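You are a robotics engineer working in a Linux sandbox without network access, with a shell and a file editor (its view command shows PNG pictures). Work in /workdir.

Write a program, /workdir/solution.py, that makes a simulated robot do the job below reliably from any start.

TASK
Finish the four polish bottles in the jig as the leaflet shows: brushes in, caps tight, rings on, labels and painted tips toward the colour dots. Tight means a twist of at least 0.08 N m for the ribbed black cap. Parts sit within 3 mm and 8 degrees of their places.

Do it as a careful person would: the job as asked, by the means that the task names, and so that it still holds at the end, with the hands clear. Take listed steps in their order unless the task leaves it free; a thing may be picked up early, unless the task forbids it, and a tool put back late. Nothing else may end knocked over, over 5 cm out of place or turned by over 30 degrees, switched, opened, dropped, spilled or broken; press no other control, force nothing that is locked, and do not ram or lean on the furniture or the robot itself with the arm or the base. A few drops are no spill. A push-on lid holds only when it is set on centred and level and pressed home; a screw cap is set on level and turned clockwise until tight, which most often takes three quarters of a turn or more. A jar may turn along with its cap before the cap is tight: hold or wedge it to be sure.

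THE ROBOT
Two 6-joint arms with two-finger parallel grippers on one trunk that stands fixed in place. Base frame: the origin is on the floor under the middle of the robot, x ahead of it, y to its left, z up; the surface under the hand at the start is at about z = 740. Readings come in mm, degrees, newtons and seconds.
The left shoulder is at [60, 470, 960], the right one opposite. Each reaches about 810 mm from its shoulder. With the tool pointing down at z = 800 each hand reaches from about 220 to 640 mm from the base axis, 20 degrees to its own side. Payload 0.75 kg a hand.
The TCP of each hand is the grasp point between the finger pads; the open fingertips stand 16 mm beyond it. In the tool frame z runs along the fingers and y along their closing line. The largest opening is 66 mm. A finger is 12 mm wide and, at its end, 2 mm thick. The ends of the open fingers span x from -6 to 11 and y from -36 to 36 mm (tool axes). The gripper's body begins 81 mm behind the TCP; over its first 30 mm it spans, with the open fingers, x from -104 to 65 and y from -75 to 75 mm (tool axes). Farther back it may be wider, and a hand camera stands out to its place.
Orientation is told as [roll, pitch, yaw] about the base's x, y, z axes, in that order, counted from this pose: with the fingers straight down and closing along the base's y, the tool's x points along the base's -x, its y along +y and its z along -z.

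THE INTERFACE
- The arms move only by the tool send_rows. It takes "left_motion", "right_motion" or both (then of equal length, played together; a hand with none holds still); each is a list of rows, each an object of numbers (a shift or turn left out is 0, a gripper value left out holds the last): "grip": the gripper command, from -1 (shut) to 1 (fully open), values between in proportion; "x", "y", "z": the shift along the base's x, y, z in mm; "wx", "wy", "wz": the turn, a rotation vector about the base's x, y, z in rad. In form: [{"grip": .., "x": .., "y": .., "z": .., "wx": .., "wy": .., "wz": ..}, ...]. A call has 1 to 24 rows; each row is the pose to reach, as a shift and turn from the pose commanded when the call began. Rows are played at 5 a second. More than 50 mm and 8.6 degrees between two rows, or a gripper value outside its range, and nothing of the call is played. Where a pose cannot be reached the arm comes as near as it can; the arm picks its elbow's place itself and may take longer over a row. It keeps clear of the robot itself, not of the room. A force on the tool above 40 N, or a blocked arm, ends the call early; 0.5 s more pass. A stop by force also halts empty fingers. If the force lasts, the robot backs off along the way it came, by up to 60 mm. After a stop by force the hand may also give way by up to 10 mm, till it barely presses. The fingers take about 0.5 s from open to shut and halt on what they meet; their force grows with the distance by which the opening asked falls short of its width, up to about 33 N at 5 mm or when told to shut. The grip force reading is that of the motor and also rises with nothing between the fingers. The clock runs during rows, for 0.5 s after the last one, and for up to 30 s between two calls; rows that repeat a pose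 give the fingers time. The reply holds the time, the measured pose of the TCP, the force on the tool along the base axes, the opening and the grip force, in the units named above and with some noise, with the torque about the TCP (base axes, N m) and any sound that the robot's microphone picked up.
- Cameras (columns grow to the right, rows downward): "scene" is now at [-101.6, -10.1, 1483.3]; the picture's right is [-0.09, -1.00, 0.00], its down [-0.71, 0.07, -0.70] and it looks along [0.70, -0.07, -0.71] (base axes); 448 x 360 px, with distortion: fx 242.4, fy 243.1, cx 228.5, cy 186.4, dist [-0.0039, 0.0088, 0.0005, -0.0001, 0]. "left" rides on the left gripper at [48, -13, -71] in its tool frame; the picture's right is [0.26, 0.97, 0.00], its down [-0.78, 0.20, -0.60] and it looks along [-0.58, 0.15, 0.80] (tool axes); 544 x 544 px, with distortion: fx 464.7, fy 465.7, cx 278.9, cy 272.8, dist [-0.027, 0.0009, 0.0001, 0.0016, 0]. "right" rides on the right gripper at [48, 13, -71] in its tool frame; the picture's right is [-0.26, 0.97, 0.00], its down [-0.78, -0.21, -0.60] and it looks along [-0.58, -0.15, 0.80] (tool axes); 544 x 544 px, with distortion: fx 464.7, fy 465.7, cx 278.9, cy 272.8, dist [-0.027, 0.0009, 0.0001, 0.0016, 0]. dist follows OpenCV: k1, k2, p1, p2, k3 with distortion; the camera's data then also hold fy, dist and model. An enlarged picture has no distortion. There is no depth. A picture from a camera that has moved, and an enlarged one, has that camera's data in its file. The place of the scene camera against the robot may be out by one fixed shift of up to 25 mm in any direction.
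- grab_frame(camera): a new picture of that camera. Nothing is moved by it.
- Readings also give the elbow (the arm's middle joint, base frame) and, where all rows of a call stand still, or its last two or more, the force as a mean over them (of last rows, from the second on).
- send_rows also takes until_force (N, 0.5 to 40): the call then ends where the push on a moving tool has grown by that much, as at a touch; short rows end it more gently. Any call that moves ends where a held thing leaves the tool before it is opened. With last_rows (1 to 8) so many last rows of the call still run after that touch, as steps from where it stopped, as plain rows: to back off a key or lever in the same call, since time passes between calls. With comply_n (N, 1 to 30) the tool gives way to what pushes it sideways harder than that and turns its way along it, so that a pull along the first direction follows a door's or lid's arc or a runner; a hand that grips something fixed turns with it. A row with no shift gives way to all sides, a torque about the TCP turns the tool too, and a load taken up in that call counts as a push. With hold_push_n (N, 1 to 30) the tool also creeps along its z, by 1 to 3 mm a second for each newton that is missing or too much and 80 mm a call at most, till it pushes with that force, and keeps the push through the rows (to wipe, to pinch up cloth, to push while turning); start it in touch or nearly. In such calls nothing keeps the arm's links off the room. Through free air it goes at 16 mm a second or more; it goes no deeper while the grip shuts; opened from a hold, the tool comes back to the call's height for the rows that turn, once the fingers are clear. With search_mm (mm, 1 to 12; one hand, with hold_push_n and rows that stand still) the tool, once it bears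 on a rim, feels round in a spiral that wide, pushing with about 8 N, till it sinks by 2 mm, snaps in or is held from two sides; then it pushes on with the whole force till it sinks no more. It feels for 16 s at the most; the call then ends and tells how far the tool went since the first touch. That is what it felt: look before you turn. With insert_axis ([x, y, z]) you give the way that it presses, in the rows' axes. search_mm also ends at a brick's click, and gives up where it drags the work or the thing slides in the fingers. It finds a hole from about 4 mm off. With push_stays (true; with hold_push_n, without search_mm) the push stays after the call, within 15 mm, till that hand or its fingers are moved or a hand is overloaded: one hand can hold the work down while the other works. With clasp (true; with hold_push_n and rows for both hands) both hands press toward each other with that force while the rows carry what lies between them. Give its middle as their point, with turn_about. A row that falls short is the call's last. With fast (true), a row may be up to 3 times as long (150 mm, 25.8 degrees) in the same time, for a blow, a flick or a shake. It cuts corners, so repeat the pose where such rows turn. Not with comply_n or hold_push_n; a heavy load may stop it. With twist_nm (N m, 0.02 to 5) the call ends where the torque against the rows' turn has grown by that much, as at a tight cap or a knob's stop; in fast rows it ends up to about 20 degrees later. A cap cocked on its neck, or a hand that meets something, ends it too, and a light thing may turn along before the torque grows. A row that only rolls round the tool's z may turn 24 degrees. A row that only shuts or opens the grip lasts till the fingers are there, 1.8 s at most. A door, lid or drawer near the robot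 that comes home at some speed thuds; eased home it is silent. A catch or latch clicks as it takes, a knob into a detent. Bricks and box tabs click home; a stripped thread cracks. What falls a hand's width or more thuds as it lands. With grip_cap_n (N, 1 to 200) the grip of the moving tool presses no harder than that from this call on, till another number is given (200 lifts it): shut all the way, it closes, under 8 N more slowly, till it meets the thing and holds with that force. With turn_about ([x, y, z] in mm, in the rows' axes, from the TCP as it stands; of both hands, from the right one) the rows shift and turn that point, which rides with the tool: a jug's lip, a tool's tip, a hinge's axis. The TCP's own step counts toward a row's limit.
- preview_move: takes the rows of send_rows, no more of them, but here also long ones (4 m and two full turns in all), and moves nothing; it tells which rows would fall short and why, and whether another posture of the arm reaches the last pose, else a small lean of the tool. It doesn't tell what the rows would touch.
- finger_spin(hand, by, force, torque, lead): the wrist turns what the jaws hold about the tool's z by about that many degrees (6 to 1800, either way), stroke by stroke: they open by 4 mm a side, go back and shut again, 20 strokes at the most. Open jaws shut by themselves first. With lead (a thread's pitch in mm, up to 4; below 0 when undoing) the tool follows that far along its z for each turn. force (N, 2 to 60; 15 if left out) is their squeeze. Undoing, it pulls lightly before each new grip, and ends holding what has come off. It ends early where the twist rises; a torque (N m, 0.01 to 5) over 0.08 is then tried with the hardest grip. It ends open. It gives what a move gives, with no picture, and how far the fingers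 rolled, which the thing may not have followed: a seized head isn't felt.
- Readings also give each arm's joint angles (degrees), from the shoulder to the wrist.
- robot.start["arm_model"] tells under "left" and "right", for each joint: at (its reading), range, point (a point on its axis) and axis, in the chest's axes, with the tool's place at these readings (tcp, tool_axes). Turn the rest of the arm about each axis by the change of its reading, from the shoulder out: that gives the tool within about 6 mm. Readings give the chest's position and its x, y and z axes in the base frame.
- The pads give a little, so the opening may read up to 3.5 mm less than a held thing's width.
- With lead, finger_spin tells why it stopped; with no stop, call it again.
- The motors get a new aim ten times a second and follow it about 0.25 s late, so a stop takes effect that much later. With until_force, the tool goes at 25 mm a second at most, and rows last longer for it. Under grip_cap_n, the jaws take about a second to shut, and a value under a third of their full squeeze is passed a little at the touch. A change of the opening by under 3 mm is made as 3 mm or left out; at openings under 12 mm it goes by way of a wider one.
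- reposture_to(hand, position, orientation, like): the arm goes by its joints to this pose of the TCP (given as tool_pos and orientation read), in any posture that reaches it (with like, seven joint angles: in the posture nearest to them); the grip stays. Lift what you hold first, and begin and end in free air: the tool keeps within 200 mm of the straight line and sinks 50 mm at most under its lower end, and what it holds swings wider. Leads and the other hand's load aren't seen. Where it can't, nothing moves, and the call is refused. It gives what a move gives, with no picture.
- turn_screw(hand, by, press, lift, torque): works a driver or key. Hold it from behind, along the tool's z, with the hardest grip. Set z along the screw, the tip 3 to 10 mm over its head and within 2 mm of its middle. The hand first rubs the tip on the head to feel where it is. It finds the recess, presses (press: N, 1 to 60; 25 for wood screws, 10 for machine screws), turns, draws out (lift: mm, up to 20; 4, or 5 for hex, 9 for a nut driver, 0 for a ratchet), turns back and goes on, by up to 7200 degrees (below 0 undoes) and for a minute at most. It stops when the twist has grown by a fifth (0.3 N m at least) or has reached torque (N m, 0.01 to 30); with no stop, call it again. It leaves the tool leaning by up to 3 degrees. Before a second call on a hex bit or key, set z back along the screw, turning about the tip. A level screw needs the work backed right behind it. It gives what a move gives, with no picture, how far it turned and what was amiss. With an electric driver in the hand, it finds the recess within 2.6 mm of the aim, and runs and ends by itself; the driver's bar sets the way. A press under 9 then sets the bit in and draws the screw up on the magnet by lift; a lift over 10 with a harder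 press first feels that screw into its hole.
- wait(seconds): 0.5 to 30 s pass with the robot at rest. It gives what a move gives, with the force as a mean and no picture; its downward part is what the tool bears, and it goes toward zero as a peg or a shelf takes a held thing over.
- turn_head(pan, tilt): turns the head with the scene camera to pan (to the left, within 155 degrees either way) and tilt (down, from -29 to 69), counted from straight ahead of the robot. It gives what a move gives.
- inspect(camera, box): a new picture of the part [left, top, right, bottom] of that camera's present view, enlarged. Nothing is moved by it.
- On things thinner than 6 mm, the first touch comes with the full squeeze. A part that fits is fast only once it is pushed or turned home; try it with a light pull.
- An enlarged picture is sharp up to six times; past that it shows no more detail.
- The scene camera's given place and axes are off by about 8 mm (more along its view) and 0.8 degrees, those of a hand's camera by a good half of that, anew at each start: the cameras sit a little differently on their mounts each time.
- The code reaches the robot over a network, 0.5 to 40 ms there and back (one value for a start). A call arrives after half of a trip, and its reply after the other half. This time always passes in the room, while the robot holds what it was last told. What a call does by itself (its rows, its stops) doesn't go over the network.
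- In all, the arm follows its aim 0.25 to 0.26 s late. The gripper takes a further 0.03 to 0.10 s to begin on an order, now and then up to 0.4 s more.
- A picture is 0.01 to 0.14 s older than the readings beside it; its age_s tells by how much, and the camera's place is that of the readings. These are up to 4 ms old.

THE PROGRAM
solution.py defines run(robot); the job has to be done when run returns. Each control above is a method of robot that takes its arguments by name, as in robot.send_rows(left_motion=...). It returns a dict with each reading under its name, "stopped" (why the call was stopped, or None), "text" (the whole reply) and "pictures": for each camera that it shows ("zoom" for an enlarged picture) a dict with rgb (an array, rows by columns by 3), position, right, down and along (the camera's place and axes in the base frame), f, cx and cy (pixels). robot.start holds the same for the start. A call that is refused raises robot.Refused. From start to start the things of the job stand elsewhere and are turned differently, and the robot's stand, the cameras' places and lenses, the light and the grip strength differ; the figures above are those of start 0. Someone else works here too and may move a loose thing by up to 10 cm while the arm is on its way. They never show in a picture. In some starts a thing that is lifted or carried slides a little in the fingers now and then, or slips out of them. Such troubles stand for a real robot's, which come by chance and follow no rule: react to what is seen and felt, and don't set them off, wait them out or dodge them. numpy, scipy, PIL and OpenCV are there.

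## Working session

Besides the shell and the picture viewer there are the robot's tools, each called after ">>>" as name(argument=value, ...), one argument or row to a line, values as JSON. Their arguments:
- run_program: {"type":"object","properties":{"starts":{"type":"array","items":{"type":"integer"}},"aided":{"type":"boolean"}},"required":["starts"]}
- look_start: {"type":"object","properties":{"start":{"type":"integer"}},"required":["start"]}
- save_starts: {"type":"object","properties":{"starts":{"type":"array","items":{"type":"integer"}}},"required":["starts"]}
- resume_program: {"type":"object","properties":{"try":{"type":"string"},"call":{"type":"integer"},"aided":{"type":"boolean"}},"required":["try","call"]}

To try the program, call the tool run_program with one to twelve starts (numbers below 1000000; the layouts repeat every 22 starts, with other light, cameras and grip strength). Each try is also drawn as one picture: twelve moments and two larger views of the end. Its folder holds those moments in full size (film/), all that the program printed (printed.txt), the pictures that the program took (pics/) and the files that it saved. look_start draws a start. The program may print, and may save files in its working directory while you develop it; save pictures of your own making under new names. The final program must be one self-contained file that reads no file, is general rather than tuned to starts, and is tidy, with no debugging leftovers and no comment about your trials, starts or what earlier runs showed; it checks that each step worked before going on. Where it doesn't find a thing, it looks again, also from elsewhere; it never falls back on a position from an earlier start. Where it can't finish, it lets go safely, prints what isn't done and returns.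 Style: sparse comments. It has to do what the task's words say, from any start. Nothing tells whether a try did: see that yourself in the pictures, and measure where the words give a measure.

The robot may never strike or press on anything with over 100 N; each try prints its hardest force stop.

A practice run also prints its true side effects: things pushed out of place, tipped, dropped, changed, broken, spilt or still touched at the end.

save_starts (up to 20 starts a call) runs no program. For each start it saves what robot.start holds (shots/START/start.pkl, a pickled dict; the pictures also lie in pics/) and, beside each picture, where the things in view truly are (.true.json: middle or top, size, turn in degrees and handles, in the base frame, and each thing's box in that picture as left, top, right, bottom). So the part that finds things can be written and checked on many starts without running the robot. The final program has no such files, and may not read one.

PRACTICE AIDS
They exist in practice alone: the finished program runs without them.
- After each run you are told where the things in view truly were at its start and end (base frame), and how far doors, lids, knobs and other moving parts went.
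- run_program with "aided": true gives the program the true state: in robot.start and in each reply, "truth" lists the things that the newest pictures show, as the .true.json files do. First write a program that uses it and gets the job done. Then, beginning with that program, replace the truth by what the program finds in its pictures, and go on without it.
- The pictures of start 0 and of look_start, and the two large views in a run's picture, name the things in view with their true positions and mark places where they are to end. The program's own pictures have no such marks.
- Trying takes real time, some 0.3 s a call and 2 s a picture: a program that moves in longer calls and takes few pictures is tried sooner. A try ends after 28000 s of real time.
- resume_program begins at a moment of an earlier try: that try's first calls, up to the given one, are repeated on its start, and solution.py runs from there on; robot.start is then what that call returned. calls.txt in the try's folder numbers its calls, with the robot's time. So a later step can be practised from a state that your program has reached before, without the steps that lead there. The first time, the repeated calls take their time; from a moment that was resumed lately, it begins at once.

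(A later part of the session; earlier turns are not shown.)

```bash
cd /workdir && cat src/50_bench.py && cat dev/drift.py && ls dev && cat build.py
```

```text
# -------------------------------------------------------- looking and moving

class Part(Body):
    """A thing to be placed. It is oriented once its label or its open end is known."""

    def __init__(self, shape, T):
        super().__init__(shape, T)
        self.kind, self.colour = shape.name, shape.tone
        self.located, self.oriented = False, self.kind in ("ring", "brush")
        self.slot, self.done, self.tries, self.grasped, self.views = None, False, 0, 0, []

    @property
    def racked(self):
        return self.kind == "brush" and self.slot is None and self.T[2, 2] > 0.9


AREA = Shape("area", [Solid(lathe((120, 0), (120, 10)))])


def shape_of(kind, slot):
    return {"bottle": bottle(COLOURS[slot]), "ring": ring(COLOURS[slot]), "cap": CAP, "brush": BRUSH}[kind]


class Bench:
    """The robot, what it knows of the things on the table, and how it gets about."""

    def __init__(self, robot):
        self.robot = robot
        self.head = Head(robot)
        self.arms = self.left, self.right = Arm(robot, "left"), Arm(robot, "right")
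        self.calibration = Calibration([self.head, *self.arms])
        self.jig, self.boards, self.parts, self.fixtures = None, [], [], [STAND]
        self.limits = np.array([(200, -450), (790, 540)], float)
        self.random, self.lost, self.trouble = np.random.default_rng(0), None, None
        self.disproved, self.doubted = [], []

    def supports(self):
        return self.boards + [self.jig] * (self.jig is not None)

    def things(self, *but):
        held = [arm.load for arm in self.arms]
        return [body for body in self.supports() + self.parts if body not in (*but, *held)]

    def obstacles(self, *but):
        return self.fixtures + self.things(*but)

    def nearer(self, at):
        return min(self.arms, key=lambda arm: norm(at - arm.shoulder))

    # ---- moving

    def riders(self, arm):
        """Points of the hand and its load."""
        load = [apply(arm.held, arm.load.shape.surface)] if arm.load else []
        return np.vstack([hand_points(arm.opening), *load])

    def travel(self, arm, q, hold):
        if not np.isfinite(q).all():
            raise Trouble("out of reach")
        groups = [self.obstacles()] + [[CLUTTER]] * (arm.load is None)
        if not arm.follow(arm.sweep(*route(arm, q, self.riders(arm), groups)), hold=hold):
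            raise Trouble(f"the {arm.name} arm was stopped: {arm.stopped}")

    def go(self, arm, q, hold=2):
        self.park(self.right if arm is self.left else self.left, 330)
        self.travel(arm, q, hold)

    def park(self, arm, unless_beyond=np.inf):
        T = pose((300, 450 * arm.side, 930), aim(-10 * arm.side))
        if arm.tool()[1, 3] * arm.side < unless_beyond and norm(arm.miss(T)) > 30:
            self.travel(arm, arm.joints(T), 0)

    def overlook(self, at, span):
        """A picture by the scene camera with the arms out of the way."""
        for arm in self.arms:
            self.park(arm)
        return self.head.look(np.array(at, float), span)

    def watch(self, arm, body, earlier=(), wanted=None, slant=42, distances=(170, 220, 280)):
        """Looks at a thing from a new side, if possible from one of the wanted directions."""
        q, poses, eyes = (np.concatenate(column) for column in
                          zip(*[viewpoints(arm, body.at, distance) for distance in distances]))
        toward = unit(eyes - body.at)
        cost = np.abs(angle(toward, Z) - slant) / 25 + norm(eyes - body.at) / 200 + norm(q - arm.q) / 250
        cost += ramp(q[:, 2], 36, 24) + 0.3 * self.random.random(len(cost))
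        for view in earlier:
            cost += 2 * ramp(angle(toward, view.eye - body.at), 55, 10)
        if wanted is not None:
            cost += 3 * ramp((toward @ wanted.T).max(1), 0.6, 0.2)
        order = np.argsort(cost)[:600]
        order = order[room(poses[order], hand_points(66), self.obstacles() + [CLUTTER], 15) > 12][:60]
        if not len(order):
            raise Trouble(f"no view of the {body.shape.name}")
        points = apply(body.T, body.shape.surface[::7])
        best = min(order, key=lambda i: cost[i] + 4 * hidden(eyes[i], points, self.things(body)).mean())
        if arm.opening < 60:
            arm.set_opening(66, 1)
        self.go(arm, q[best])
        return arm.look(body.at, body.shape.radius + 35)

    def scan(self, at):
        return self.watch(self.nearer(at), Body(AREA, pose(at)), distances=(300,))

    # ---- landmarks

    def find_jig(self, near=None):
        """Looks for the jig with the scene camera and, failing that, with the hands' cameras."""
        places = [near] * (near is not None) + [(520, 40), (350, 0), (520, 200), (520, -150)]
        last = self.jig.T if self.jig else None
        filled = [part.slot for part in self.parts if part.kind == "bottle" and part.slot is not None]
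        for count, at in enumerate(places + [(260, 0), (260, -150), (260, 150), (420, 0)] * bool(self.jig)):
            at = np.r_[at, JIG_TOP]
            view = self.overlook(at, 190) if count < len(places) else self.scan(at)
            for T in [spot_jig(view)] + [last, spot_jig(view, filled=filled)] * bool(filled):
                if T is not None:
                    self.jig = self.jig or Body(JIG, T)
                    self.put_jig(T)
                    self.calibration.mark(self.jig)
                    if self.sight_jig(self.head.look(self.jig.at, 165) if count < len(places) else view, learn=True):
                        return
            if last is not None:
                self.put_jig(last)
        raise Trouble("the jig is not in sight")

    def put_jig(self, T):
        self.jig.T = flat(*T[:2, 3], JIG_TOP, heading(T[:3, 0]))
        for part in self.parts:
            if part.slot is not None:
                part.T = self.jig.T @ part.seat

    def sight_jig(self, view, hiding=(), learn=False):
        """The fit of the jig in a picture, or None. It goes into the calibration or else into the jig's pose."""
        cov = view.camera.doubt(view.q, self.jig.at) + spread(6, 6, 1.5, 0.1, 0.1, 2)
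        others = self.things(self.jig) + list(hiding)
        fit = max((Fit([view], JIG, self.jig.T, cov, others, reach, start) for start, reach in
                   ((spot_jig(view, self.jig.T, cov), 2.5), (None, 6), (None, 14))), key=lambda fit: fit.score)
        if fit.score < (0.6 if fit.count >= 40 else 0.75) or fit.count < 20:
            return None
        if learn:
            self.calibration.add(view, fit, self.jig)
        self.put_jig(self.jig.T if learn else fit.T)
        return fit

    def sight_fingers(self, arm):
        """Finds how the camera sits on the hand from where the fingers show."""
        def worth(fit):
            points, normals, _ = outline(view, fit.shape, fit.T)
            return fit.score - sample(view.tone("black"), (view.project(points) + 5 * normals)[None]).mean()

        arm.set_opening(50)
        view = arm.look()
        shape, tool = view.screens.pop().shape, arm.tool()
        fits = [Fit([view], shape, tool, spread(6, 6, 6, 0.5, 0.5, 0.5), (), 3.5, tool @ pose(d))
                for d in grid(*[range(-12, 13, 6)] * 3)]
        fit = max((fit for fit in fits if fit.score > 0.85), key=worth, default=None)
        if fit and fit.score > 0.92:
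            self.calibration.add(view, fit)
            arm.sighted = True
        arm.set_opening(66, 1)

    def calibrate(self, arm, count):
        """Looks at the jig, each time from where the arm's pose is least certain."""
        if arm.opening < 60:
            arm.set_opening(66, 1)
        for _ in range(2 * count + 1):
            options = []
            for along, distance in ((-50, 170), (50, 170), (0, 240)):
                at = apply(self.jig.T, (along, 0, 0))
                q, poses, eyes = viewpoints(arm, at, distance)
                across = np.abs(poses[:, :3, 1] @ self.jig.T[:3, 0])
                keep = np.flatnonzero((across < 0.75) & (eyes[:, 2] > at[2] + 0.55 * distance))
                keep = self.random.permutation(keep)[:60]
                keep = keep[room(poses[keep], hand_points(66), self.obstacles() + [CLUTTER]) > 28]
                options += [(np.linalg.slogdet(arm.doubt(q[i], at))[1] - norm(q[i] - arm.q) / 150, q[i]) for i in keep]
            if not options:
                break
            self.go(arm, max(options, key=lambda option: option[0])[1])
            if not arm.sighted:
                self.sight_fingers(arm)
            count -= bool(self.sight_jig(arm.look(), learn=True))
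            if count <= 0 and arm.sighted:
                break
        if count > 0:
            raise Trouble(f"the {arm.name} hand gets no good view of the jig")

    def find_board(self, shape, side):
        last = next((board for board in self.boards if board.shape is shape), None)
        if last:
            fit = Fit([self.overlook(last.at, 160)], shape, last.T, spread(4, 4, 2, 0.3, 0.3, 1), [self.jig], 3)
            if fit.score > 0.45 and norm(gap(fit.T, last.T)) < 8:
                return last
        for at, span in (((580, 290 * side), 200), ((520, 250 * side), 260), ((640, 330 * side), 260)):
            fit = spot_board(self.overlook((*at, TABLE), span), shape, [self.jig], last)
            if fit:
                view = self.head.look(fit.T[:3, 3], 160)
                fit = Fit([view], shape, fit.T, spread(8, 8, 4, 0.5, 0.5, 2), [self.jig], 5)
                board = Body(shape, flat(*fit.T[:2, 3], TABLE + 8, heading(fit.T[:3, 0])))
                self.calibration.mark(board)
                self.calibration.add(view, fit, board)
                return board
        if not last:
            raise Trouble("a board is not in sight")
        return last

    def find_boards(self):
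        """Finds the two boards and, from them, the leaflet behind, the other job to the right and the wall."""
        self.boards = [self.find_board(BOTTLE_BOARD, 1), self.find_board(BRUSH_BOARD, -1)]
        rack = self.boards[1]
        self.parts = [part for part in self.parts if not part.racked]
        self.parts += [Part(BRUSH, pose(at)) for at in racked_brushes(self.head.look(rack.at, 160), rack.T)]
        if len(self.fixtures) == 1:
            (back, left), right = self.boards[0].at[:2] + (164, 30), rack.at[1] - 205
            leaflet = np.vstack([grid((x, 950), (-700, left), [z]) for x, z in ((back, TABLE), (back + 130, 1000))])
            self.fixtures += [Body(Shape("fixture", [Solid(leaflet)]), np.eye(4)),
                              fixture((200, 800), (-700, right - 15), (700, 830)),
                              fixture((-200, 950), (left + 285, 900), (700, 1400))]
            self.limits = np.array([(120, right), (back + 40, left + 260)])

    def sight_boards(self, view):
        """Corrects the boards, and the loose things around them, by the edges in a close picture."""
        for board in self.boards:
            fit = max((Fit([view], board.shape, board.T, spread(5, 5, 1, 0.2, 0.2, 1), self.things(board), reach)
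                       for reach in (4, 10)), key=lambda fit: fit.score)
            if fit.score > 0.6 and fit.count >= 14:
                change = flat(*fit.T[:2, 3], board.at[2], heading(fit.T[:3, 0])) @ inv(board.T)
                near = [part for part in self.parts if part.slot is None and norm(part.at - board.at) < 200]
                for body in near + [board]:
                    body.T = change @ body.T

    # ---- parts

    def seek(self, view, shape, most):
        """Adds things of that shape where the picture has patches of its tone that nothing known accounts for."""
        tried, found = [], []
        thick = int(10 * view.scale(view.on_level(view.size / 2, TABLE))) if shape is CAP else 1
        tone, least, largest, span = ("black", 12, 130, 0) if shape is BRUSH else (shape.tone, 110, 5000, 24)
        for _ in range(most):
            known = [apply(body.T, solid.points) for body in self.parts for solid in body.shape.solids
                     if tone in (solid.tone, "black")]
            known += [apply(self.jig.T, mark.points) for mark in JIG.marks[1:]]
            uv, area = view.blobs(tone, 12, known, thick)
            places = view.on_level(uv, TABLE + 18)
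            size = area / view.scale(places) ** 2
            inside = np.all((places[:, :2] > self.limits[0]) & (places[:, :2] < self.limits[1]), 1)
            for place in places[inside & (size > least) & (size < largest)]:
                if all(norm(place - other) > 4 for other, _ in tried):
                    tried.append((place, detect([view], shape, place, span, self.things(), self.supports())))
            fits = [fit for _, fit in tried if fit and fit.score > 0.5 and fit.count > 25
                    and all(norm(fit.T[:3, 3] - part.at) > 15 for part in self.parts + self.disproved
                            if (part.kind, part.colour) == (shape.name, shape.tone))]
            if not fits:
                break
            found.append(Part(shape, max(fits, key=lambda fit: fit.score).T))
            self.parts.append(found[-1])
        return found

    def missing(self, kind=None):
        """Shapes of the things not yet found, with their numbers."""
        wanted = [(shape_of(kind, slot), 1) for kind in ("bottle", "ring") for slot in range(4)]
        wanted += [(CAP, 4), (BRUSH, 4)]
        counts = [(shape, count - sum((part.kind, part.colour) == (shape.name, shape.tone) for part in self.parts))
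                  for shape, count in wanted]
        return [(shape, count) for shape, count in counts if count > 0 and kind in (None, shape.name)]

    def survey(self, kind=None):
        """Looks over the table till all the things, or those of one kind, are found."""
        self.find_boards()
        left, right = (board.at[:2] for board in self.boards)
        tiles = [left, right - (40, 20), (560, 30), (340, -230), (340, 270), (320, 20), (660, -260), (600, 430)]
        for at in [self.lost] * (self.lost is not None) + tiles:
            wanted = self.missing(kind)
            view = wanted and self.overlook((*at, TABLE + 15), 165)
            for shape, count in wanted:
                self.seek(view, shape, count)
        for board, kinds in zip(self.boards, (("bottle", "ring"), ("cap",))):
            wanted = [(shape, count) for shape, count in self.missing(kind) if shape.name in kinds]
            view = wanted and self.scan(board.at)
            for shape, count in wanted:
                self.seek(view, shape, count)

    def search(self, kind):
        """Looks for things of one kind with the hands' cameras, first around the place where one was lost."""
        places = grid((230, 370, 510, 650), range(-350, 491, 140), [TABLE + 10])
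        if self.lost is not None:
            places = np.vstack([np.r_[self.lost, TABLE + 10], places[np.argsort(norm(places[:, :2] - self.lost))]])
        wanted = self.missing(kind)
        for at in places:
            view = self.scan(at)
            if any([self.seek(view, shape, count) for shape, count in wanted]):
                return

    def reconsider(self, kind):
        """Looks once more, also at the places where a close look has found nothing."""
        self.disproved = []
        self.survey(kind)

    def locate(self, part):
        """Measures a loose part from two or more sides, till its label or its open end is known."""
        arm, shape, views = self.nearer(part.at), part.shape, []
        others, signs, fit = self.things(part), np.zeros(4), None
        for _ in range(4):
            wanted = None
            if not part.oriented and fit:
                wanted = (np.array([-quarter(part.T, k)[:3, 1] for k in range(4) if signs[k] > -0.5])
                          if part.kind == "bottle" else np.outer((-1, 1), part.T[:3, 2]))
                if len(views) >= 2 and wanted[:, 2].max() < -0.5:
                    break
            views.insert(0, self.watch(arm, part, views, wanted))
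            self.sight_boards(views[0])
            span = 8 if fit else 16
            fit = (detect_racked(views, part.at, span, self.boards[1]) if part.racked
                   else detect(views, shape, part.at, span, others, self.supports(), [part.T]))
            if not fit or fit.score < 0.4:
                fit = None
                if len(views) >= 2:
                    break
                continue
            if part.racked:
                step = fit.T[:3, 3] - part.at
                for body in [self.boards[1]] + [other for other in self.parts if other.racked]:
                    body.T = shifted(body.T, step * (1, 1, 0))
            part.T, part.oriented = fit.T, part.kind in ("ring", "brush")
            signs = self.orient(part, views, fit.poses)
            if len(views) >= 2 and part.oriented and fit.score > 0.6:
                break
        if not fit or fit.score < 0.5:
            self.parts.remove(part)
            self.disproved.append(part)
            self.lost = part.at[:2]
            raise Trouble(f"the {part.kind} is not where it was seen")
        part.located, part.views = True, views

    def orient(self, part, views, poses):
        """Turns the part's frame to where the pictures show the label or the open end."""
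        others = self.things(part)
        if part.kind == "cap":
            signs = sum(bore_signs(view, T, others) for view, T in zip(views, poses))
            part.oriented = abs(signs[0] - signs[1]) > 0.6
            part.T = turned_over(part.T) if signs[1] > signs[0] + 0.1 else part.T
        elif part.kind == "bottle":
            signs = sum(label_signs(view, T, part.colour, others) for view, T in zip(views, poses))
            best, second = np.sort(signs)[:-3:-1]
            part.oriented = best - second > 0.6 and best > -0.3
            if part.oriented:
                part.T = quarter(part.T, signs.argmax())
        else:
            return None
        return signs
import pickle,re,sys,glob,numpy as np
wrap=lambda a:(a+180)%360-180
for d in sorted(glob.glob(f'runs/{sys.argv[1]}*')):
    L=pickle.load(open(d+'/log.pkl','rb')); lines=open(d+'/log.txt').read().splitlines()
    pushes=[(int(l[1:].split()[0]),re.search(r'PUSH (.*) cost.* (tilt \d+) from',l).groups()) for l in lines if ' PUSH ' in l]
    def rel(n):
        v=[v for v in L['views'] if v['n']<=n and v['cam']=='scene'][-1]
        for v in [v for v in L['views'] if v['n']<=n and v['cam']=='scene'][::-1]:
            t=v['truth']; j=[x for x in t if 'capping' in x['name']]; r=[x for x in t if 'swatch' in x['name']]
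            if j and len(r)==4: return np.array([wrap(x['yaw']-j[0]['yaw']) for x in r])
    print(d)
    ends=[n for n,_ in pushes[1:]]+[10**6]
    for (n,txt),e in zip(pushes,ends):
        arm=txt[0].split()[0]
        F=np.array([m[2][arm+'_contact_force'] for m in L['moves'] if n+5<m[0]<min(e,L['n'])-4])
        if not len(F): continue
        print('  ',*txt, 'drift',rel(e)-rel(n),'now',rel(e),'Fh max %.0f'%np.hypot(F[:,0],F[:,1]).max(),'Fz %.0f..%.0f'%(F[:,2].min(),F[:,2].max()))
a1.py
a2.py
a3.py
a4.py
a5.py
a6.py
a7.py
a8.py
askew.py
b1.py
b2.py
b3.py
back.py
c1.py
c2.py
c3.py
c4.py
c5.py
cal14.pkl
cal19.pkl
cal3.pkl
capstat.py
collect.py
common.py
d1.py
d2.py
d3.py
drift.py
e1.py
e2.py
e3.py
e4.py
ed.py
empty.py
f1.py
farmap.py
final_candidate.py
final_candidate2.py
final_candidate3.py
fing.py
give.py
hung.py
hungrun.py
jumps.py
kin.py
log.py
mc.py
mc0.py
mv.py
ok.py
plot.py
probe.py
pulls.py
resume.txt
ringyaw.py
ringyaw2.py
ringyaw3.py
sheet.py
simpush.py
t1.py
t2.py
t3.py
trace.py
track.py
tw.py
vis0.py
x0.py
import sys,glob,os
src=''.join(open(f).read() for f in sorted(glob.glob('/workdir/src/[0-9]*.py')))
if sys.argv[1:]: src=src.replace('        self.poses = [moved(self.T, slip) for slip in slips]\n','        self.poses = [moved(self.T, slip) for slip in slips]\n        self.points, self.source, self.good = points, source, good\n')
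for extra in sys.argv[1:]: src+='\n\n'+open('/workdir/dev/'+extra+'.py').read()
open('/workdir/solution.py','w').write(src)
compile(src,'solution.py','exec');print(len(src.splitlines()),'lines')
```

```bash
cd /workdir && grep -n "PUSH\|shove\|BEFORE\|AFTER" runs/063_start2128/log.txt | head -170; python3 dev/drift.py 063; python3 dev/drift.py 061
```

```text
3:[1277 1918s v1] BEFORE ([344.0, -19.0, 752.0], -120.0, 0) [(-120.0, 0), (-119.0, 0), (-120.0, 0), (-118.0, 0)] [-120.0, -120.0, -120.0, -120.0]
6:[1282 1918s v6] PUSH left 4 shift [-21.13  96.84  -5.38] cost 0.5 tilt 24 from (346.8,-20.2,765.0) yaw -120 tilt 0.0 astray 440 home [ 549.23  -54.36 -167.67]
10:[1289 1937s v7]     shove 0 went 7.7 miss [ 0.4  0.3 -0. ] force [0. 0.] F [-4.7, 8.4, 2.6]
11:[1290 1938s v7]     shove 1 went 3.5 miss [ 0.5 -0.7  0.6] force [0.1 0. ] F [-4.3, 8.2, 2.7]
12:[1291 1939s v7]     shove 2 went 1.5 miss [ 3.8 -0.3  1. ] force [ 0.4 -0.5] F [-6.8, 10.5, 3.0]
13:[1292 1940s v7]     shove 2 went 0.3 miss [ 3.8 -0.1  1.4] force [ 1.5 -1.5] F [-7.0, 8.6, 3.0]
14:[1293 1941s v7]     shove 2 went 0.2 miss [ 3.7 -0.1  1.4] force [ 2.6 -2.5] F [-6.3, 6.2, 3.3]
15:[1294 1942s v7]     shove 2 went 0.1 miss [3.7 0.  1.4] force [ 3.6 -3.4] F [-8.4, 10.4, 3.6]
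16:[1295 1944s v7]     shove 2 went 0.2 miss [3.7 0.3 1.5] force [ 4.6 -4.3] F [-6.4, 6.7, 3.8]
17:[1296 1945s v7]     shove 2 went 0.1 miss [3.7 0.3 1.5] force [ 5.5 -5. ] F [-9.5, 12.3, 3.5]
18:[1297 1946s v7]     shove 2 went 1.0 miss [3.1 1.1 1.1] force [ 6.5 -5.7] F [-6.9, 5.8, 2.6]
19:[1298 1947s v7]     shove 3 went 1.4 miss [5.9 1.1 0.5] force [ 7.1 -5.8] F [-12.3, 14.1, 3.2]
20:[1299 1948s v7]     shove 3 went 1.9 miss [ 4.3  2.1 -0.7] force [ 8.4 -6.7] F [-11.9, 13.1, 3.0]
21:[1300 1949s v7]     shove 3 went 0.3 miss [ 3.9  2.1 -0.8] force [ 9.1 -6.6] F [-12.9, 11.1, 2.7]
22:[1301 1950s v7]     shove 3 went 2.0 miss [ 1.8  2.5 -1.7] force [ 9.7 -6.4] F [-11.4, 9.5, 1.9]
23:[1302 1952s v7]     shove 4 went 3.4 miss [ 2.4  2.  -2.8] force [ 9.6 -5.6] F [-12.8, 11.7, 4.7]
24:[1303 1953s v7]     shove 5 went 5.0 miss [ 1.3  1.5 -3.2] force [ 9.7 -5.1] F [-14.6, 11.1, 3.4]
25:[1304 1954s v7]     shove 6 went 5.6 miss [-0.5  0.6 -2.5] force [ 9.7 -4.6] F [-13.9, 11.5, 3.3]
26:[1305 1955s v7]     shove 7 went 4.5 miss [-1.1  0.1 -2.6] force [ 9.5 -4.2] F [-15.0, 12.9, 4.1]
27:[1306 1956s v7]     shove 8 went 3.8 miss [-1.  -0.9 -2.4] force [ 9.1 -3.9] F [-12.5, 9.2, 4.0]
28:[1307 1957s v7]     shove 9 went 4.2 miss [-1.2 -1.1 -2.1] force [ 9.1 -4.1] F [-14.7, 12.1, 3.9]
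29:[1308 1958s v7]     shove 10 went 4.1 miss [-1.2 -1.1 -2.8] force [ 9.  -4.4] F [-14.9, 12.0, 4.4]
30:[1309 1960s v7]     shove 11 went 3.6 miss [-0.8 -1.  -2.2] force [ 8.9 -4.6] F [-13.4, 14.6, 3.3]
31:[1310 1961s v7]     shove 12 went 3.3 miss [-0.1 -1.1 -2. ] force [ 9. -5.] F [-14.3, 14.8, 4.3]
32:[1311 1962s v7]     shove 13 went 4.7 miss [-0.7 -0.6 -3. ] force [ 9.2 -5.5] F [-13.5, 14.0, 3.7]
33:[1312 1963s v7]     shove 14 went 4.5 miss [-1.1 -0.3 -3.2] force [ 9.2 -5.7] F [-12.5, 12.7, 3.6]
34:[1313 1964s v7]     shove 15 went 3.7 miss [-0.7  0.  -3.5] force [ 9.  -5.5] F [-13.9, 14.9, 4.9]
35:[1314 1965s v7]     shove 16 went 3.1 miss [ 0.2 -0.4 -2.9] force [ 8.8 -5.3] F [-15.2, 13.7, 5.1]
36:[1315 1966s v7]     shove 17 went 5.2 miss [-1.  -0.3 -3.5] force [ 8.9 -5.6] F [-13.5, 14.7, 3.8]
37:[1316 1967s v7]     shove 18 went 4.1 miss [-1.1 -0.5 -3.6] force [ 8.7 -5.5] F [-12.5, 10.5, 5.2]
38:[1317 1968s v7]     shove 19 went 4.1 miss [-1.3 -0.8 -2.5] force [ 8.5 -5.4] F [-12.6, 14.5, 1.7]
39:[1318 1970s v7]     shove 20 went 3.9 miss [-1.2 -0.9 -2.6] force [ 8.4 -5.5] F [-14.7, 15.5, 4.2]
40:[1319 1971s v7]     shove 21 went 4.5 miss [-1.5 -0.4 -3.1] force [ 8.3 -5.6] F [-14.6, 15.3, 3.6]
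41:[1320 1972s v7]     shove 22 went 2.9 miss [-0.4 -0.6 -3. ] force [ 7.9 -5.4] F [-14.7, 15.3, 4.0]
42:[1321 1973s v7]     shove 23 went 3.6 miss [ 0.  -0.6 -3.2] force [ 8.  -5.6] F [-14.8, 15.0, 4.8]
43:[1322 1974s v7]     shove 24 went 5.4 miss [-1.3 -0.4 -3.6] force [ 8.1 -5.9] F [-13.3, 13.8, 4.1]
44:[1323 1975s v7]     shove 25 went 4.0 miss [-1.3 -0.8 -3.5] force [ 7.8 -5.7] F [-14.6, 16.4, 4.9]
45:[1324 1976s v7]     shove 26 went 3.4 miss [-0.7 -0.9 -3.7] force [ 7.6 -5.7] F [-14.8, 16.0, 4.1]
60:[1344 1992s v22] PUSH right 11 shift [-70.   0.   0.] cost 0.1 tilt 12 from (424.7,-66.6,765.0) yaw -136 tilt 0.0 astray 271 home [ 549.23  -54.36 -167.67]
64:[1352 2012s v23]     shove 0 went 5.4 miss [ 0.1 -0.2 -0.9] force [0. 0.] F [-4.9, -6.5, 2.3]
65:[1353 2013s v23]     shove 1 went 3.0 miss [ 0.6  0.9 -0.4] force [ 0. -0.] F [-6.9, -6.7, 1.7]
66:[1354 2014s v23]     shove 2 went 0.2 miss [3.4 3.8 1.2] force [0.4 0.4] F [-9.0, -8.1, 4.2]
67:[1355 2015s v23]     shove 2 went 0.1 miss [3.3 3.7 1.2] force [2.4 2.5] F [-8.6, -7.3, 3.5]
68:[1356 2016s v23]     shove 2 went 0.1 miss [3.2 3.6 1.2] force [4.3 4.5] F [-10.8, -8.9, 4.2]
69:[1357 2017s v23]     shove 2 went 2.3 miss [1.4 2.  0.8] force [6.2 6.5] F [-8.7, -9.6, 3.6]
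70:[1358 2018s v23]     shove 3 went 4.6 miss [ 1.8  1.  -1.3] force [7.1 7.5] F [-11.0, -11.7, 3.2]
71:[1359 2019s v23]     shove 4 went 3.9 miss [ 1.8  1.2 -2.7] force [8.  8.2] F [-14.4, -15.7, 6.9]
72:[1360 2020s v23]     shove 5 went 6.6 miss [ 0.1 -0.7 -3.2] force [8.9 9. ] F [-12.2, -12.3, 5.0]
73:[1361 2022s v23]     shove 6 went 4.0 miss [ 0.5 -0.8 -3.4] force [8.8 8.8] F [-14.1, -14.1, 5.2]
74:[1362 2023s v23]     shove 7 went 3.5 miss [ 0.9 -0.5 -3.6] force [8.9 8.5] F [-14.2, -14.5, 6.3]
75:[1363 2024s v23]     shove 8 went 3.8 miss [ 1.1 -0.3 -3.8] force [9.1 8.5] F [-14.9, -15.3, 6.5]
76:[1364 2025s v23]     shove 9 went 4.3 miss [ 0.9 -0.2 -4.3] force [9.5 8.6] F [-17.6, -17.3, 8.9]
77:[1365 2026s v23]     shove 10 went 5.2 miss [-0.2 -0.7 -4.2] force [9.8 8.6] F [-13.5, -14.8, 6.2]
78:[1366 2027s v23]     shove 11 went 4.2 miss [-0.3 -0.8 -4.7] force [9.5 8.3] F [-15.2, -15.3, 7.7]
79:[1367 2028s v23]     shove 12 went 3.7 miss [-0.  -0.4 -4.4] force [9.3 8. ] F [-16.5, -15.6, 8.5]
80:[1368 2030s v23]     shove 13 went 3.0 miss [ 0.6  0.5 -4.7] force [9.2 7.8] F [-16.2, -15.6, 9.3]
81:[1369 2031s v23]     shove 14 went 6.2 miss [-1.1 -0.7 -4.9] force [9.5 8.1] F [-14.7, -14.5, 5.1]
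82:[1370 2032s v23]     shove 15 went 2.8 miss [-0.3  0.3 -4.8] force [9.  7.6] F [-15.8, -16.4, 8.0]
83:[1371 2033s v23]     shove 16 went 3.2 miss [ 0.5  0.9 -4.6] force [8.9 7.7] F [-15.4, -16.6, 7.7]
84:[1372 2034s v23]     shove 17 went 6.1 miss [-1.1 -0.3 -5. ] force [9.3 8.1] F [-15.3, -15.0, 7.0]
85:[1373 2035s v23]     shove 18 went 2.6 miss [ 0.2  0.5 -4.7] force [8.8 7.8] F [-15.1, -15.5, 7.2]
91:[1378 2043s v25] PUSH left 2 shift [ 15.33  60.07 -28.64] cost 0.6 tilt 36 from (474.0,-20.6,765.0) yaw -137 tilt 0.0 astray 194 home [ 549.23  -54.36 -167.67]
96:[1385 2058s v26]     shove 0 went 4.4 miss [ 0.7 -1.6  1. ] force [0. 0.] F [-6.1, 8.2, 2.7]
97:[1386 2060s v26]     shove 1 went 5.2 miss [-0.2 -0.8 -0.4] force [ 0.9 -0.9] F [-7.4, 7.5, 3.8]
98:[1387 2061s v26]     shove 2 went 1.2 miss [ 2.2 -3.9  4.7] force [ 1.1 -1.1] F [-11.7, 11.0, 4.3]
99:[1388 2062s v26]     shove 2 went 1.2 miss [ 1.3 -2.9  4. ] force [ 3.5 -3.3] F [-10.4, 10.4, 3.3]
100:[1389 2063s v26]     shove 3 went 5.7 miss [-0.6 -2.6  0.5] force [ 5.1 -4.9] F [-11.6, 12.1, 3.7]
101:[1390 2064s v26]     shove 4 went 5.2 miss [-1.1 -1.2 -1.8] force [ 5.7 -5.7] F [-11.9, 12.9, 4.4]
102:[1391 2066s v26]     shove 5 went 3.0 miss [-0.  -1.5 -1.2] force [ 5.5 -5.8] F [-12.5, 11.9, 4.9]
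103:[1392 2067s v26]     shove 6 went 5.4 miss [-0.8 -0.3 -2.1] force [ 6.  -6.4] F [-12.5, 12.2, 3.5]
104:[1393 2068s v26]     shove 7 went 3.0 miss [-0.5 -1.7 -1. ] force [ 5.7 -6.2] F [-12.6, 11.8, 4.4]
105:[1394 2069s v26]     shove 8 went 4.3 miss [-0.5 -1.2 -1.5] force [ 6.  -6.7] F [-11.8, 13.1, 4.0]
106:[1395 2070s v26]     shove 9 went 4.7 miss [-0.6 -0.3 -2.9] force [ 6.2 -7. ] F [-13.0, 13.2, 4.2]
107:[1396 2071s v26]     shove 10 went 4.4 miss [-1.4 -0.7 -3. ] force [ 6.  -6.9] F [-13.2, 14.0, 3.5]
108:[1397 2072s v26]     shove 11 went 2.6 miss [-0.5 -1.7 -2.3] force [ 5.5 -6.6] F [-12.3, 10.9, 3.3]
109:[1398 2074s v26]     shove 12 went 5.6 miss [-0.8  0.2 -3.8] force [ 5.8 -7.1] F [-13.2, 13.1, 4.4]
110:[1399 2075s v26]     shove 13 went 3.0 miss [-0.2 -0.8 -2.9] force [ 5.4 -6.7] F [-11.8, 11.5, 4.4]
111:[1400 2076s v26]     shove 14 went 5.0 miss [-1.6 -0.6 -3.6] force [ 5.6 -7. ] F [-13.8, 13.3, 3.5]
112:[1401 2077s v26]     shove 15 went 3.2 miss [-1.  -1.1 -2.8] force [ 5.  -6.7] F [-15.4, 14.0, 4.3]
113:[1402 2078s v26]     shove 16 went 4.4 miss [-0.3 -0.1 -3.4] force [ 4.9 -6.8] F [-14.3, 14.2, 3.7]
114:[1403 2079s v26]     shove 17 went 3.3 miss [-0.2 -0.9 -2.3] force [ 4.8 -6.7] F [-15.2, 12.7, 4.1]
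115:[1404 2080s v26]     shove 18 went 5.7 miss [-2.1 -0.3 -3.9] force [ 5.1 -7.1] F [-14.0, 15.0, 3.8]
116:[1405 2081s v26]     shove 19 went 2.8 miss [-0.5 -0.8 -1.9] force [ 4.2 -6.4] F [-15.2, 15.6, 5.0]
117:[1406 2082s v26]     shove 20 went 3.9 miss [-0.9 -1.3 -2.1] force [ 4.2 -6.5] F [-15.2, 14.9, 3.3]
118:[1407 2084s v26]     shove 21 went 4.2 miss [-0.8 -0.8 -3.1] force [ 4.3 -6.7] F [-15.3, 15.5, 4.2]
119:[1408 2085s v26]     shove 22 went 3.6 miss [-0.6 -1.2 -2.9] force [ 4.2 -6.8] F [-15.5, 14.3, 4.0]
120:[1409 2086s v26]     shove 23 went 5.1 miss [-1.5 -0.4 -4.7] force [ 4.4 -7.1] F [-7.3, 10.4, 3.9]
121:[1410 2087s v26]     shove 24 went 3.8 miss [-1.5 -0.8 -3.7] force [ 3.7 -6.7] F [-16.9, 16.5, 3.9]
122:[1411 2088s v26]     shove 25 went 3.8 miss [-1.2 -0.8 -2.7] force [ 3.3 -6.4] F [-16.0, 16.9, 4.4]
123:[1412 2089s v26]     shove 26 went 3.9 miss [-0.3 -0.5 -2.1] force [ 3.  -6.2] F [-17.1, 17.8, 4.1]
129:[1417 2098s v28] PUSH right 11 shift [-45.   0.   0.] cost 0.0 tilt 12 from (509.2,-77.0,765.0) yaw -163 tilt 0.0 astray 93 home [ 549.23  -54.36 -167.67]
133:[1424 2113s v29]     shove 0 went 5.5 miss [1.1 1.  0.7] force [0. 0.] F [-6.1, -6.1, 1.6]
134:[1425 2114s v29]     shove 1 went 4.9 miss [0.3 0.5 0.1] force [0.6 0.6] F [-6.1, -5.9, 2.9]
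135:[1426 2115s v29]     shove 2 went 0.8 miss [3.6 1.6 0.8] force [0.8 0.9] F [-9.9, -9.1, 5.8]
136:[1427 2116s v29]     shove 2 went 0.1 miss [3.5 1.5 0.7] force [2.4 2.2] F [-10.6, -10.4, 7.2]
137:[1428 2117s v29]     shove 2 went 0.0 miss [3.5 1.5 0.7] force [3.9 3.5] F [-11.3, -10.8, 5.8]
138:[1429 2118s v29]     shove 2 went 0.1 miss [3.5 1.4 0.8] force [5.5 4.9] F [-11.8, -7.7, 4.8]
139:[1430 2120s v29]     shove 2 went 0.3 miss [3.3 1.2 0.7] force [7.  6.1] F [-13.5, -11.0, 7.6]
140:[1431 2121s v29]     shove 2 went 0.9 miss [2.7 0.5 0.3] force [8.4 7.3] F [-11.2, -9.8, 7.0]
141:[1432 2122s v29]     shove 3 went 4.2 miss [ 3.7 -1.5 -1.5] force [9.5 8. ] F [-14.5, -11.4, 4.4]
142:[1433 2123s v29]     shove 3 went 2.4 miss [ 1.8 -3.  -2. ] force [10.5  8.2] F [-15.5, -11.9, 3.3]
143:[1434 2124s v29]     shove 3 went 0.4 miss [ 1.5 -3.2 -2.1] force [10.5  7.3] F [-13.5, -6.9, 3.3]
144:[1435 2125s v29]     shove 3 went 0.2 miss [ 1.3 -3.3 -2.1] force [10.3  6.3] F [-12.7, -6.3, 4.0]
145:[1436 2126s v29]     shove 3 went 0.2 miss [ 1.4 -3.1 -2.1] force [10.1  5.3] F [-13.2, -7.4, 2.6]
146:[1437 2127s v29]     shove 4 went 1.1 miss [ 4.2 -2.1 -2.5] force [9.9 4.3] F [-17.4, -10.0, 6.1]
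147:[1438 2128s v29]     shove 4 went 0.7 miss [ 3.6 -2.4 -2.5] force [11.   4.3] F [-18.7, -9.0, 6.5]
148:[1439 2130s v29]     shove 4 went 2.9 miss [ 0.7 -2.3 -2.7] force [11.8  4.2] F [-12.6, -1.6, 7.3]
149:[1440 2131s v29]     shove 5 went 4.0 miss [ 0.5 -1.5 -3.1] force [11.5  3.4] F [-17.3, -8.4, 5.4]
150:[1441 2132s v29]     shove 6 went 4.5 miss [-0.1 -0.3 -3.7] force [11.4  2.9] F [-18.0, -9.0, 6.5]
151:[1442 2133s v29]     shove 7 went 3.1 miss [ 0.8  0.2 -3.5] force [11.3  2.8] F [-19.6, -10.7, 7.7]
152:[1443 2134s v29]     shove 8 went 5.5 miss [-0.7  0.5 -4. ] force [11.6  3. ] F [-18.6, -9.0, 6.5]
153:[1444 2136s v29]     shove 9 went 4.5 miss [-1.3  0.8 -4.1] force [11.5  3. ] F [-19.0, -9.0, 6.1]
154:[1445 2137s v29]     shove 10 went 3.2 miss [-0.5  1.1 -4. ] force [11.2  3. ] F [-19.1, -11.5, 7.0]
155:[1446 2138s v29]     shove 11 went 3.7 miss [ 0.1  0.8 -4.3] force [11.3  3.4] F [-21.0, -12.3, 8.8]
156:[1447 2139s v29]     shove 12 went 4.7 miss [-0.5  0.5 -4.3] force [11.5  3.7] F [-18.8, -11.7, 6.9]
162:[1453 2146s v32] AFTER ([548.0, -63.0, 752.0], -163.0, 0) [(-157.0, 0), (-158.0, 0), (-164.0, 0), (-164.0, 0)] [-163.0, -163.0, -163.0, -163.0] astray 27
runs/063_start2128
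   left 4 shift [-21.13  96.84  -5.38] tilt 24 drift [ 2.  2. -3. -3.] now [ 2.  3. -3. -1.] Fh max 22 Fz -5..5
   right 11 shift [-70.   0.   0.] tilt 12 drift [1. 1. 2. 0.] now [ 3.  4. -1. -1.] Fh max 25 Fz 2..9
   left 2 shift [ 15.33  60.07 -28.64] tilt 36 drift [ 3.  2.  0. -1.] now [ 6.  6. -1. -2.] Fh max 25 Fz 3..5
   right 11 shift [-45.   0.   0.] tilt 12 drift [ 0. -1.  0.  1.] now [ 6.  5. -1. -1.] Fh max 24 Fz -5..9
runs/061_start2112
   left 4 shift [21.13 96.84  5.38] tilt 12 drift [ 2.  0.  1. -1.] now [1. 0. 0. 0.] Fh max 24 Fz -4..9
   right 4 shift [15.75 67.58  3.76] tilt 24 drift [ 0. -1.  0. -3.] now [ 1. -1.  0. -3.] Fh max 27 Fz 3..8
   left 10 shift [45.  0.  0.] tilt 12 drift [1. 0. 0. 1.] now [ 2. -1.  0. -2.] Fh max 30 Fz 3..19
   right 6 shift [ 3.89 26.45 13.28] tilt 36 drift [ 0.  1.  0. -2.] now [ 2.  0.  0. -4.] Fh max 24 Fz -7..5
runs/061_start2115
   left 4 shift [  0. 100.   0.] tilt 12 drift [ 0.  0. -1. -2.] now [ 0.  0. -1. -2.] Fh max 24 Fz 2..9
   left 2 shift [ 19.76  43.7  -18.66] tilt 36 drift [ 1.  2.  1. -1.] now [ 1.  2.  0. -3.] Fh max 12 Fz -6..3
   left 4 shift [ 0. 70.  0.] tilt 36 drift [-1.  1.  0.  1.] now [ 0.  3.  0. -2.] Fh max 20 Fz -6..5
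runs/061_start2117
   left 7 shift [  3.37 -41.31 -20.66] tilt 24 drift [-1.  0.  0.  1.] now [0. 0. 1. 1.] Fh max 22 Fz 2..15
   left 9 shift [ 1.58 -7.8  -7.02] tilt 24 drift [ 0.  0.  0. -1.] now [0. 0. 1. 0.] Fh max 20 Fz 3..14
   right 10 shift [100.   0.   0.] tilt 12 drift [-1. -1. -1.  0.] now [-1. -1.  0.  0.] Fh max 26 Fz -1..18
   left 9 shift [-0.12 -3.92 -3.36] tilt 24 drift [1. 1. 0. 0.] now [0. 0. 0. 0.] Fh max 21 Fz 2..9
   right 10 shift [100.   0.   0.] tilt 12 drift [0. 0. 0. 0.] now [0. 0. 0. 0.] Fh max 27 Fz 2..18
   left 11 shift [-8.8   2.18  2.24] tilt 36 drift [-1. -1.  0.  0.] now [-1. -1.  0.  0.] Fh max 16 Fz -8..4
   right 10 shift [100.   0.   0.] tilt 12 drift [ 0.  0.  0. -1.] now [-1. -1.  0. -1.] Fh max 28 Fz -3..18
   right 10 shift [100.   0.   0.] tilt 12 drift [0. 0. 0. 0.] now [-1. -1.  0. -1.] Fh max 24 Fz 3..15
   right 4 shift [ 6.13 24.02  1.34] tilt 24 drift [1. 1. 0. 0.] now [ 0.  0.  0. -1.] Fh max 17 Fz -3..4
   right 10 shift [ 74.88   7.45 -18.63] tilt 24 drift [ 0. -1. -1.  0.] now [ 0. -1. -1. -1.] Fh max 27 Fz -3..21
   right 10 shift [ 74.88   7.45 -18.63] tilt 24 drift [1. 1. 1. 1.] now [1. 0. 0. 0.] Fh max 29 Fz -2..21
   left 5 shift [ 10.64 -43.33  -2.42] tilt 24 drift [ 0.  0.  0. -1.] now [ 1.  0.  0. -1.] Fh max 24 Fz -5..12
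   right 10 shift [100.   0.   0.] tilt 12 drift [-1.  0. -1. -1.] now [ 0.  0. -1. -2.] Fh max 28 Fz 2..17
   right 10 shift [ 52.22   7.79 -13.04] tilt 12 drift [ 0. -1.  0.  0.] now [ 0. -1. -1. -2.] Fh max 25 Fz 2..9
   left 3 shift [  5.41 -16.32   6.66] tilt 24 drift [0. 1. 1. 0.] now [ 0.  0.  0. -2.] Fh max 22 Fz -5..12
runs/061_start2120
   right 6 shift [-15.33  60.07  28.64] tilt 24 drift [ 1.  1.  0. -1.] now [ 0.  0. -1. -1.] Fh max 19 Fz 2..7
   right 6 shift [-7.59 42.96 20.05] tilt 24 drift [ 1.  1.  0. -1.] now [ 1.  1. -1. -2.] Fh max 24 Fz 3..7
   right 4 shift [15.75 67.58  3.76] tilt 36 drift [ 0.  1.  0. -2.] now [ 1.  2. -1. -4.] Fh max 28 Fz 3..6
   left 10 shift [45.  0.  0.] tilt 12 drift [1. 0. 0. 0.] now [ 2.  2. -1. -4.] Fh max 22 Fz 3..8
   left 10 shift [52.22 -7.79 13.04] tilt 12 drift [0. 0. 0. 1.] now [ 2.  2. -1. -3.] Fh max 21 Fz -4..10
runs/061_start2122
   right 5 shift [-21.13 -96.84   5.38] tilt 12 drift [-1. -3.  0.  1.] now [ 1. -3.  0.  0.] Fh max 25 Fz -4..13
   right 5 shift [-10.64 -43.33   2.42] tilt 24 drift [2. 0. 0. 1.] now [ 3. -3.  0.  1.] Fh max 26 Fz -5..14
   left 11 shift [-52.22   7.79  13.04] tilt 12 drift [ 0.  0.  0. -1.] now [ 3. -3.  0.  0.] Fh max 22 Fz 2..12
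   left 11 shift [-52.22   7.79  13.04] tilt 12 drift [1. 1. 1. 1.] now [ 4. -2.  1.  1.] Fh max 23 Fz -4..12
   right 5 shift [  0. -25.  -0.] tilt 24 drift [ 0. -1.  0. -1.] now [ 4. -3.  1.  0.] Fh max 24 Fz -5..5
runs/061_start2125
   left 7 shift [  3.37 -41.31 -20.66] tilt 24 drift [-1. -1.  0.  2.] now [-1. -1.  0.  0.] Fh max 19 Fz 2..12
   right 10 shift [ 74.88   7.45 -18.63] tilt 12 drift [ 0.  0. -1.  0.] now [-1. -1. -1.  0.] Fh max 22 Fz 3..11
   right 10 shift [ 52.22   7.79 -13.04] tilt 12 drift [1. 0. 0. 0.] now [ 0. -1. -1.  0.] Fh max 22 Fz 3..7
   left 10 shift [ 74.88   7.45 -18.63] tilt 12 drift [ 0. -1. -3. -1.] now [ 0. -2. -4. -1.] Fh max 15 Fz -5..3
   right 0 shift [ -0.52  31.53 -28.1 ] tilt 36 drift [3. 3. 1. 1.] now [ 3.  1. -3.  0.] Fh max 17 Fz -5..4
   left 5 shift [  0. -25.  -0.] tilt 24 drift [-1. -1.  0.  0.] now [ 2.  0. -3.  0.] Fh max 19 Fz -5..6
runs/061_start2128
   left 4 shift [-21.13  96.84  -5.38] tilt 24 drift [ 1.  0. -1. -2.] now [ 1.  1. -1.  0.] Fh max 23 Fz 2..9
   left 2 shift [  7.59  42.96 -20.05] tilt 24 drift [1. 2. 0. 0.] now [ 2.  3. -1.  0.] Fh max 25 Fz 3..6
   right 9 shift [-17.09 -31.04 -27.68] tilt 36 drift [0. 1. 0. 1.] now [ 2.  4. -1.  1.] Fh max 12 Fz -6..4
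   right 11 shift [-100.    0.    0.] tilt 12 drift [ 0.  0. -1. -1.] now [ 2.  4. -2.  0.] Fh max 23 Fz 1..12
   left 4 shift [ 6.13 24.02  1.34] tilt 36 drift [1. 1. 1. 1.] now [ 3.  5. -1.  1.] Fh max 26 Fz -6..5
runs/061_start2130
   right 10 shift [ 74.88   7.45 -18.63] tilt 12 drift [0. 0. 0. 0.] now [ 0.  0.  0. -1.] Fh max 23 Fz 3..12
   left 7 shift [  3.89 -26.45 -13.28] tilt 12 drift [-1. -2. -1. -1.] now [-1. -2. -1. -2.] Fh max 23 Fz 2..12
   right 10 shift [100.   0.   0.] tilt 12 drift [-1. -1.  0.  1.] now [-2. -3. -1. -1.] Fh max 26 Fz 2..14
   right 10 shift [ 52.22   7.79 -13.04] tilt 24 drift [ 1.  1. -1.  0.] now [-1. -2. -2. -1.] Fh max 26 Fz 3..11
   right 0 shift [ 17.09  31.04 -27.68] tilt 36 drift [1. 2. 0. 0.] now [ 0.  0. -2. -1.] Fh max 20 Fz -5..5
   left 5 shift [-10.64 -43.33   2.42] tilt 24 drift [ 0. -1.  0.  0.] now [ 0. -1. -2. -1.] Fh max 19 Fz 3..6
   left 10 shift [100.   0.   0.] tilt 24 drift [ 0. -1. -1. -1.] now [ 0. -2. -3. -2.] Fh max 21 Fz -5..11
```

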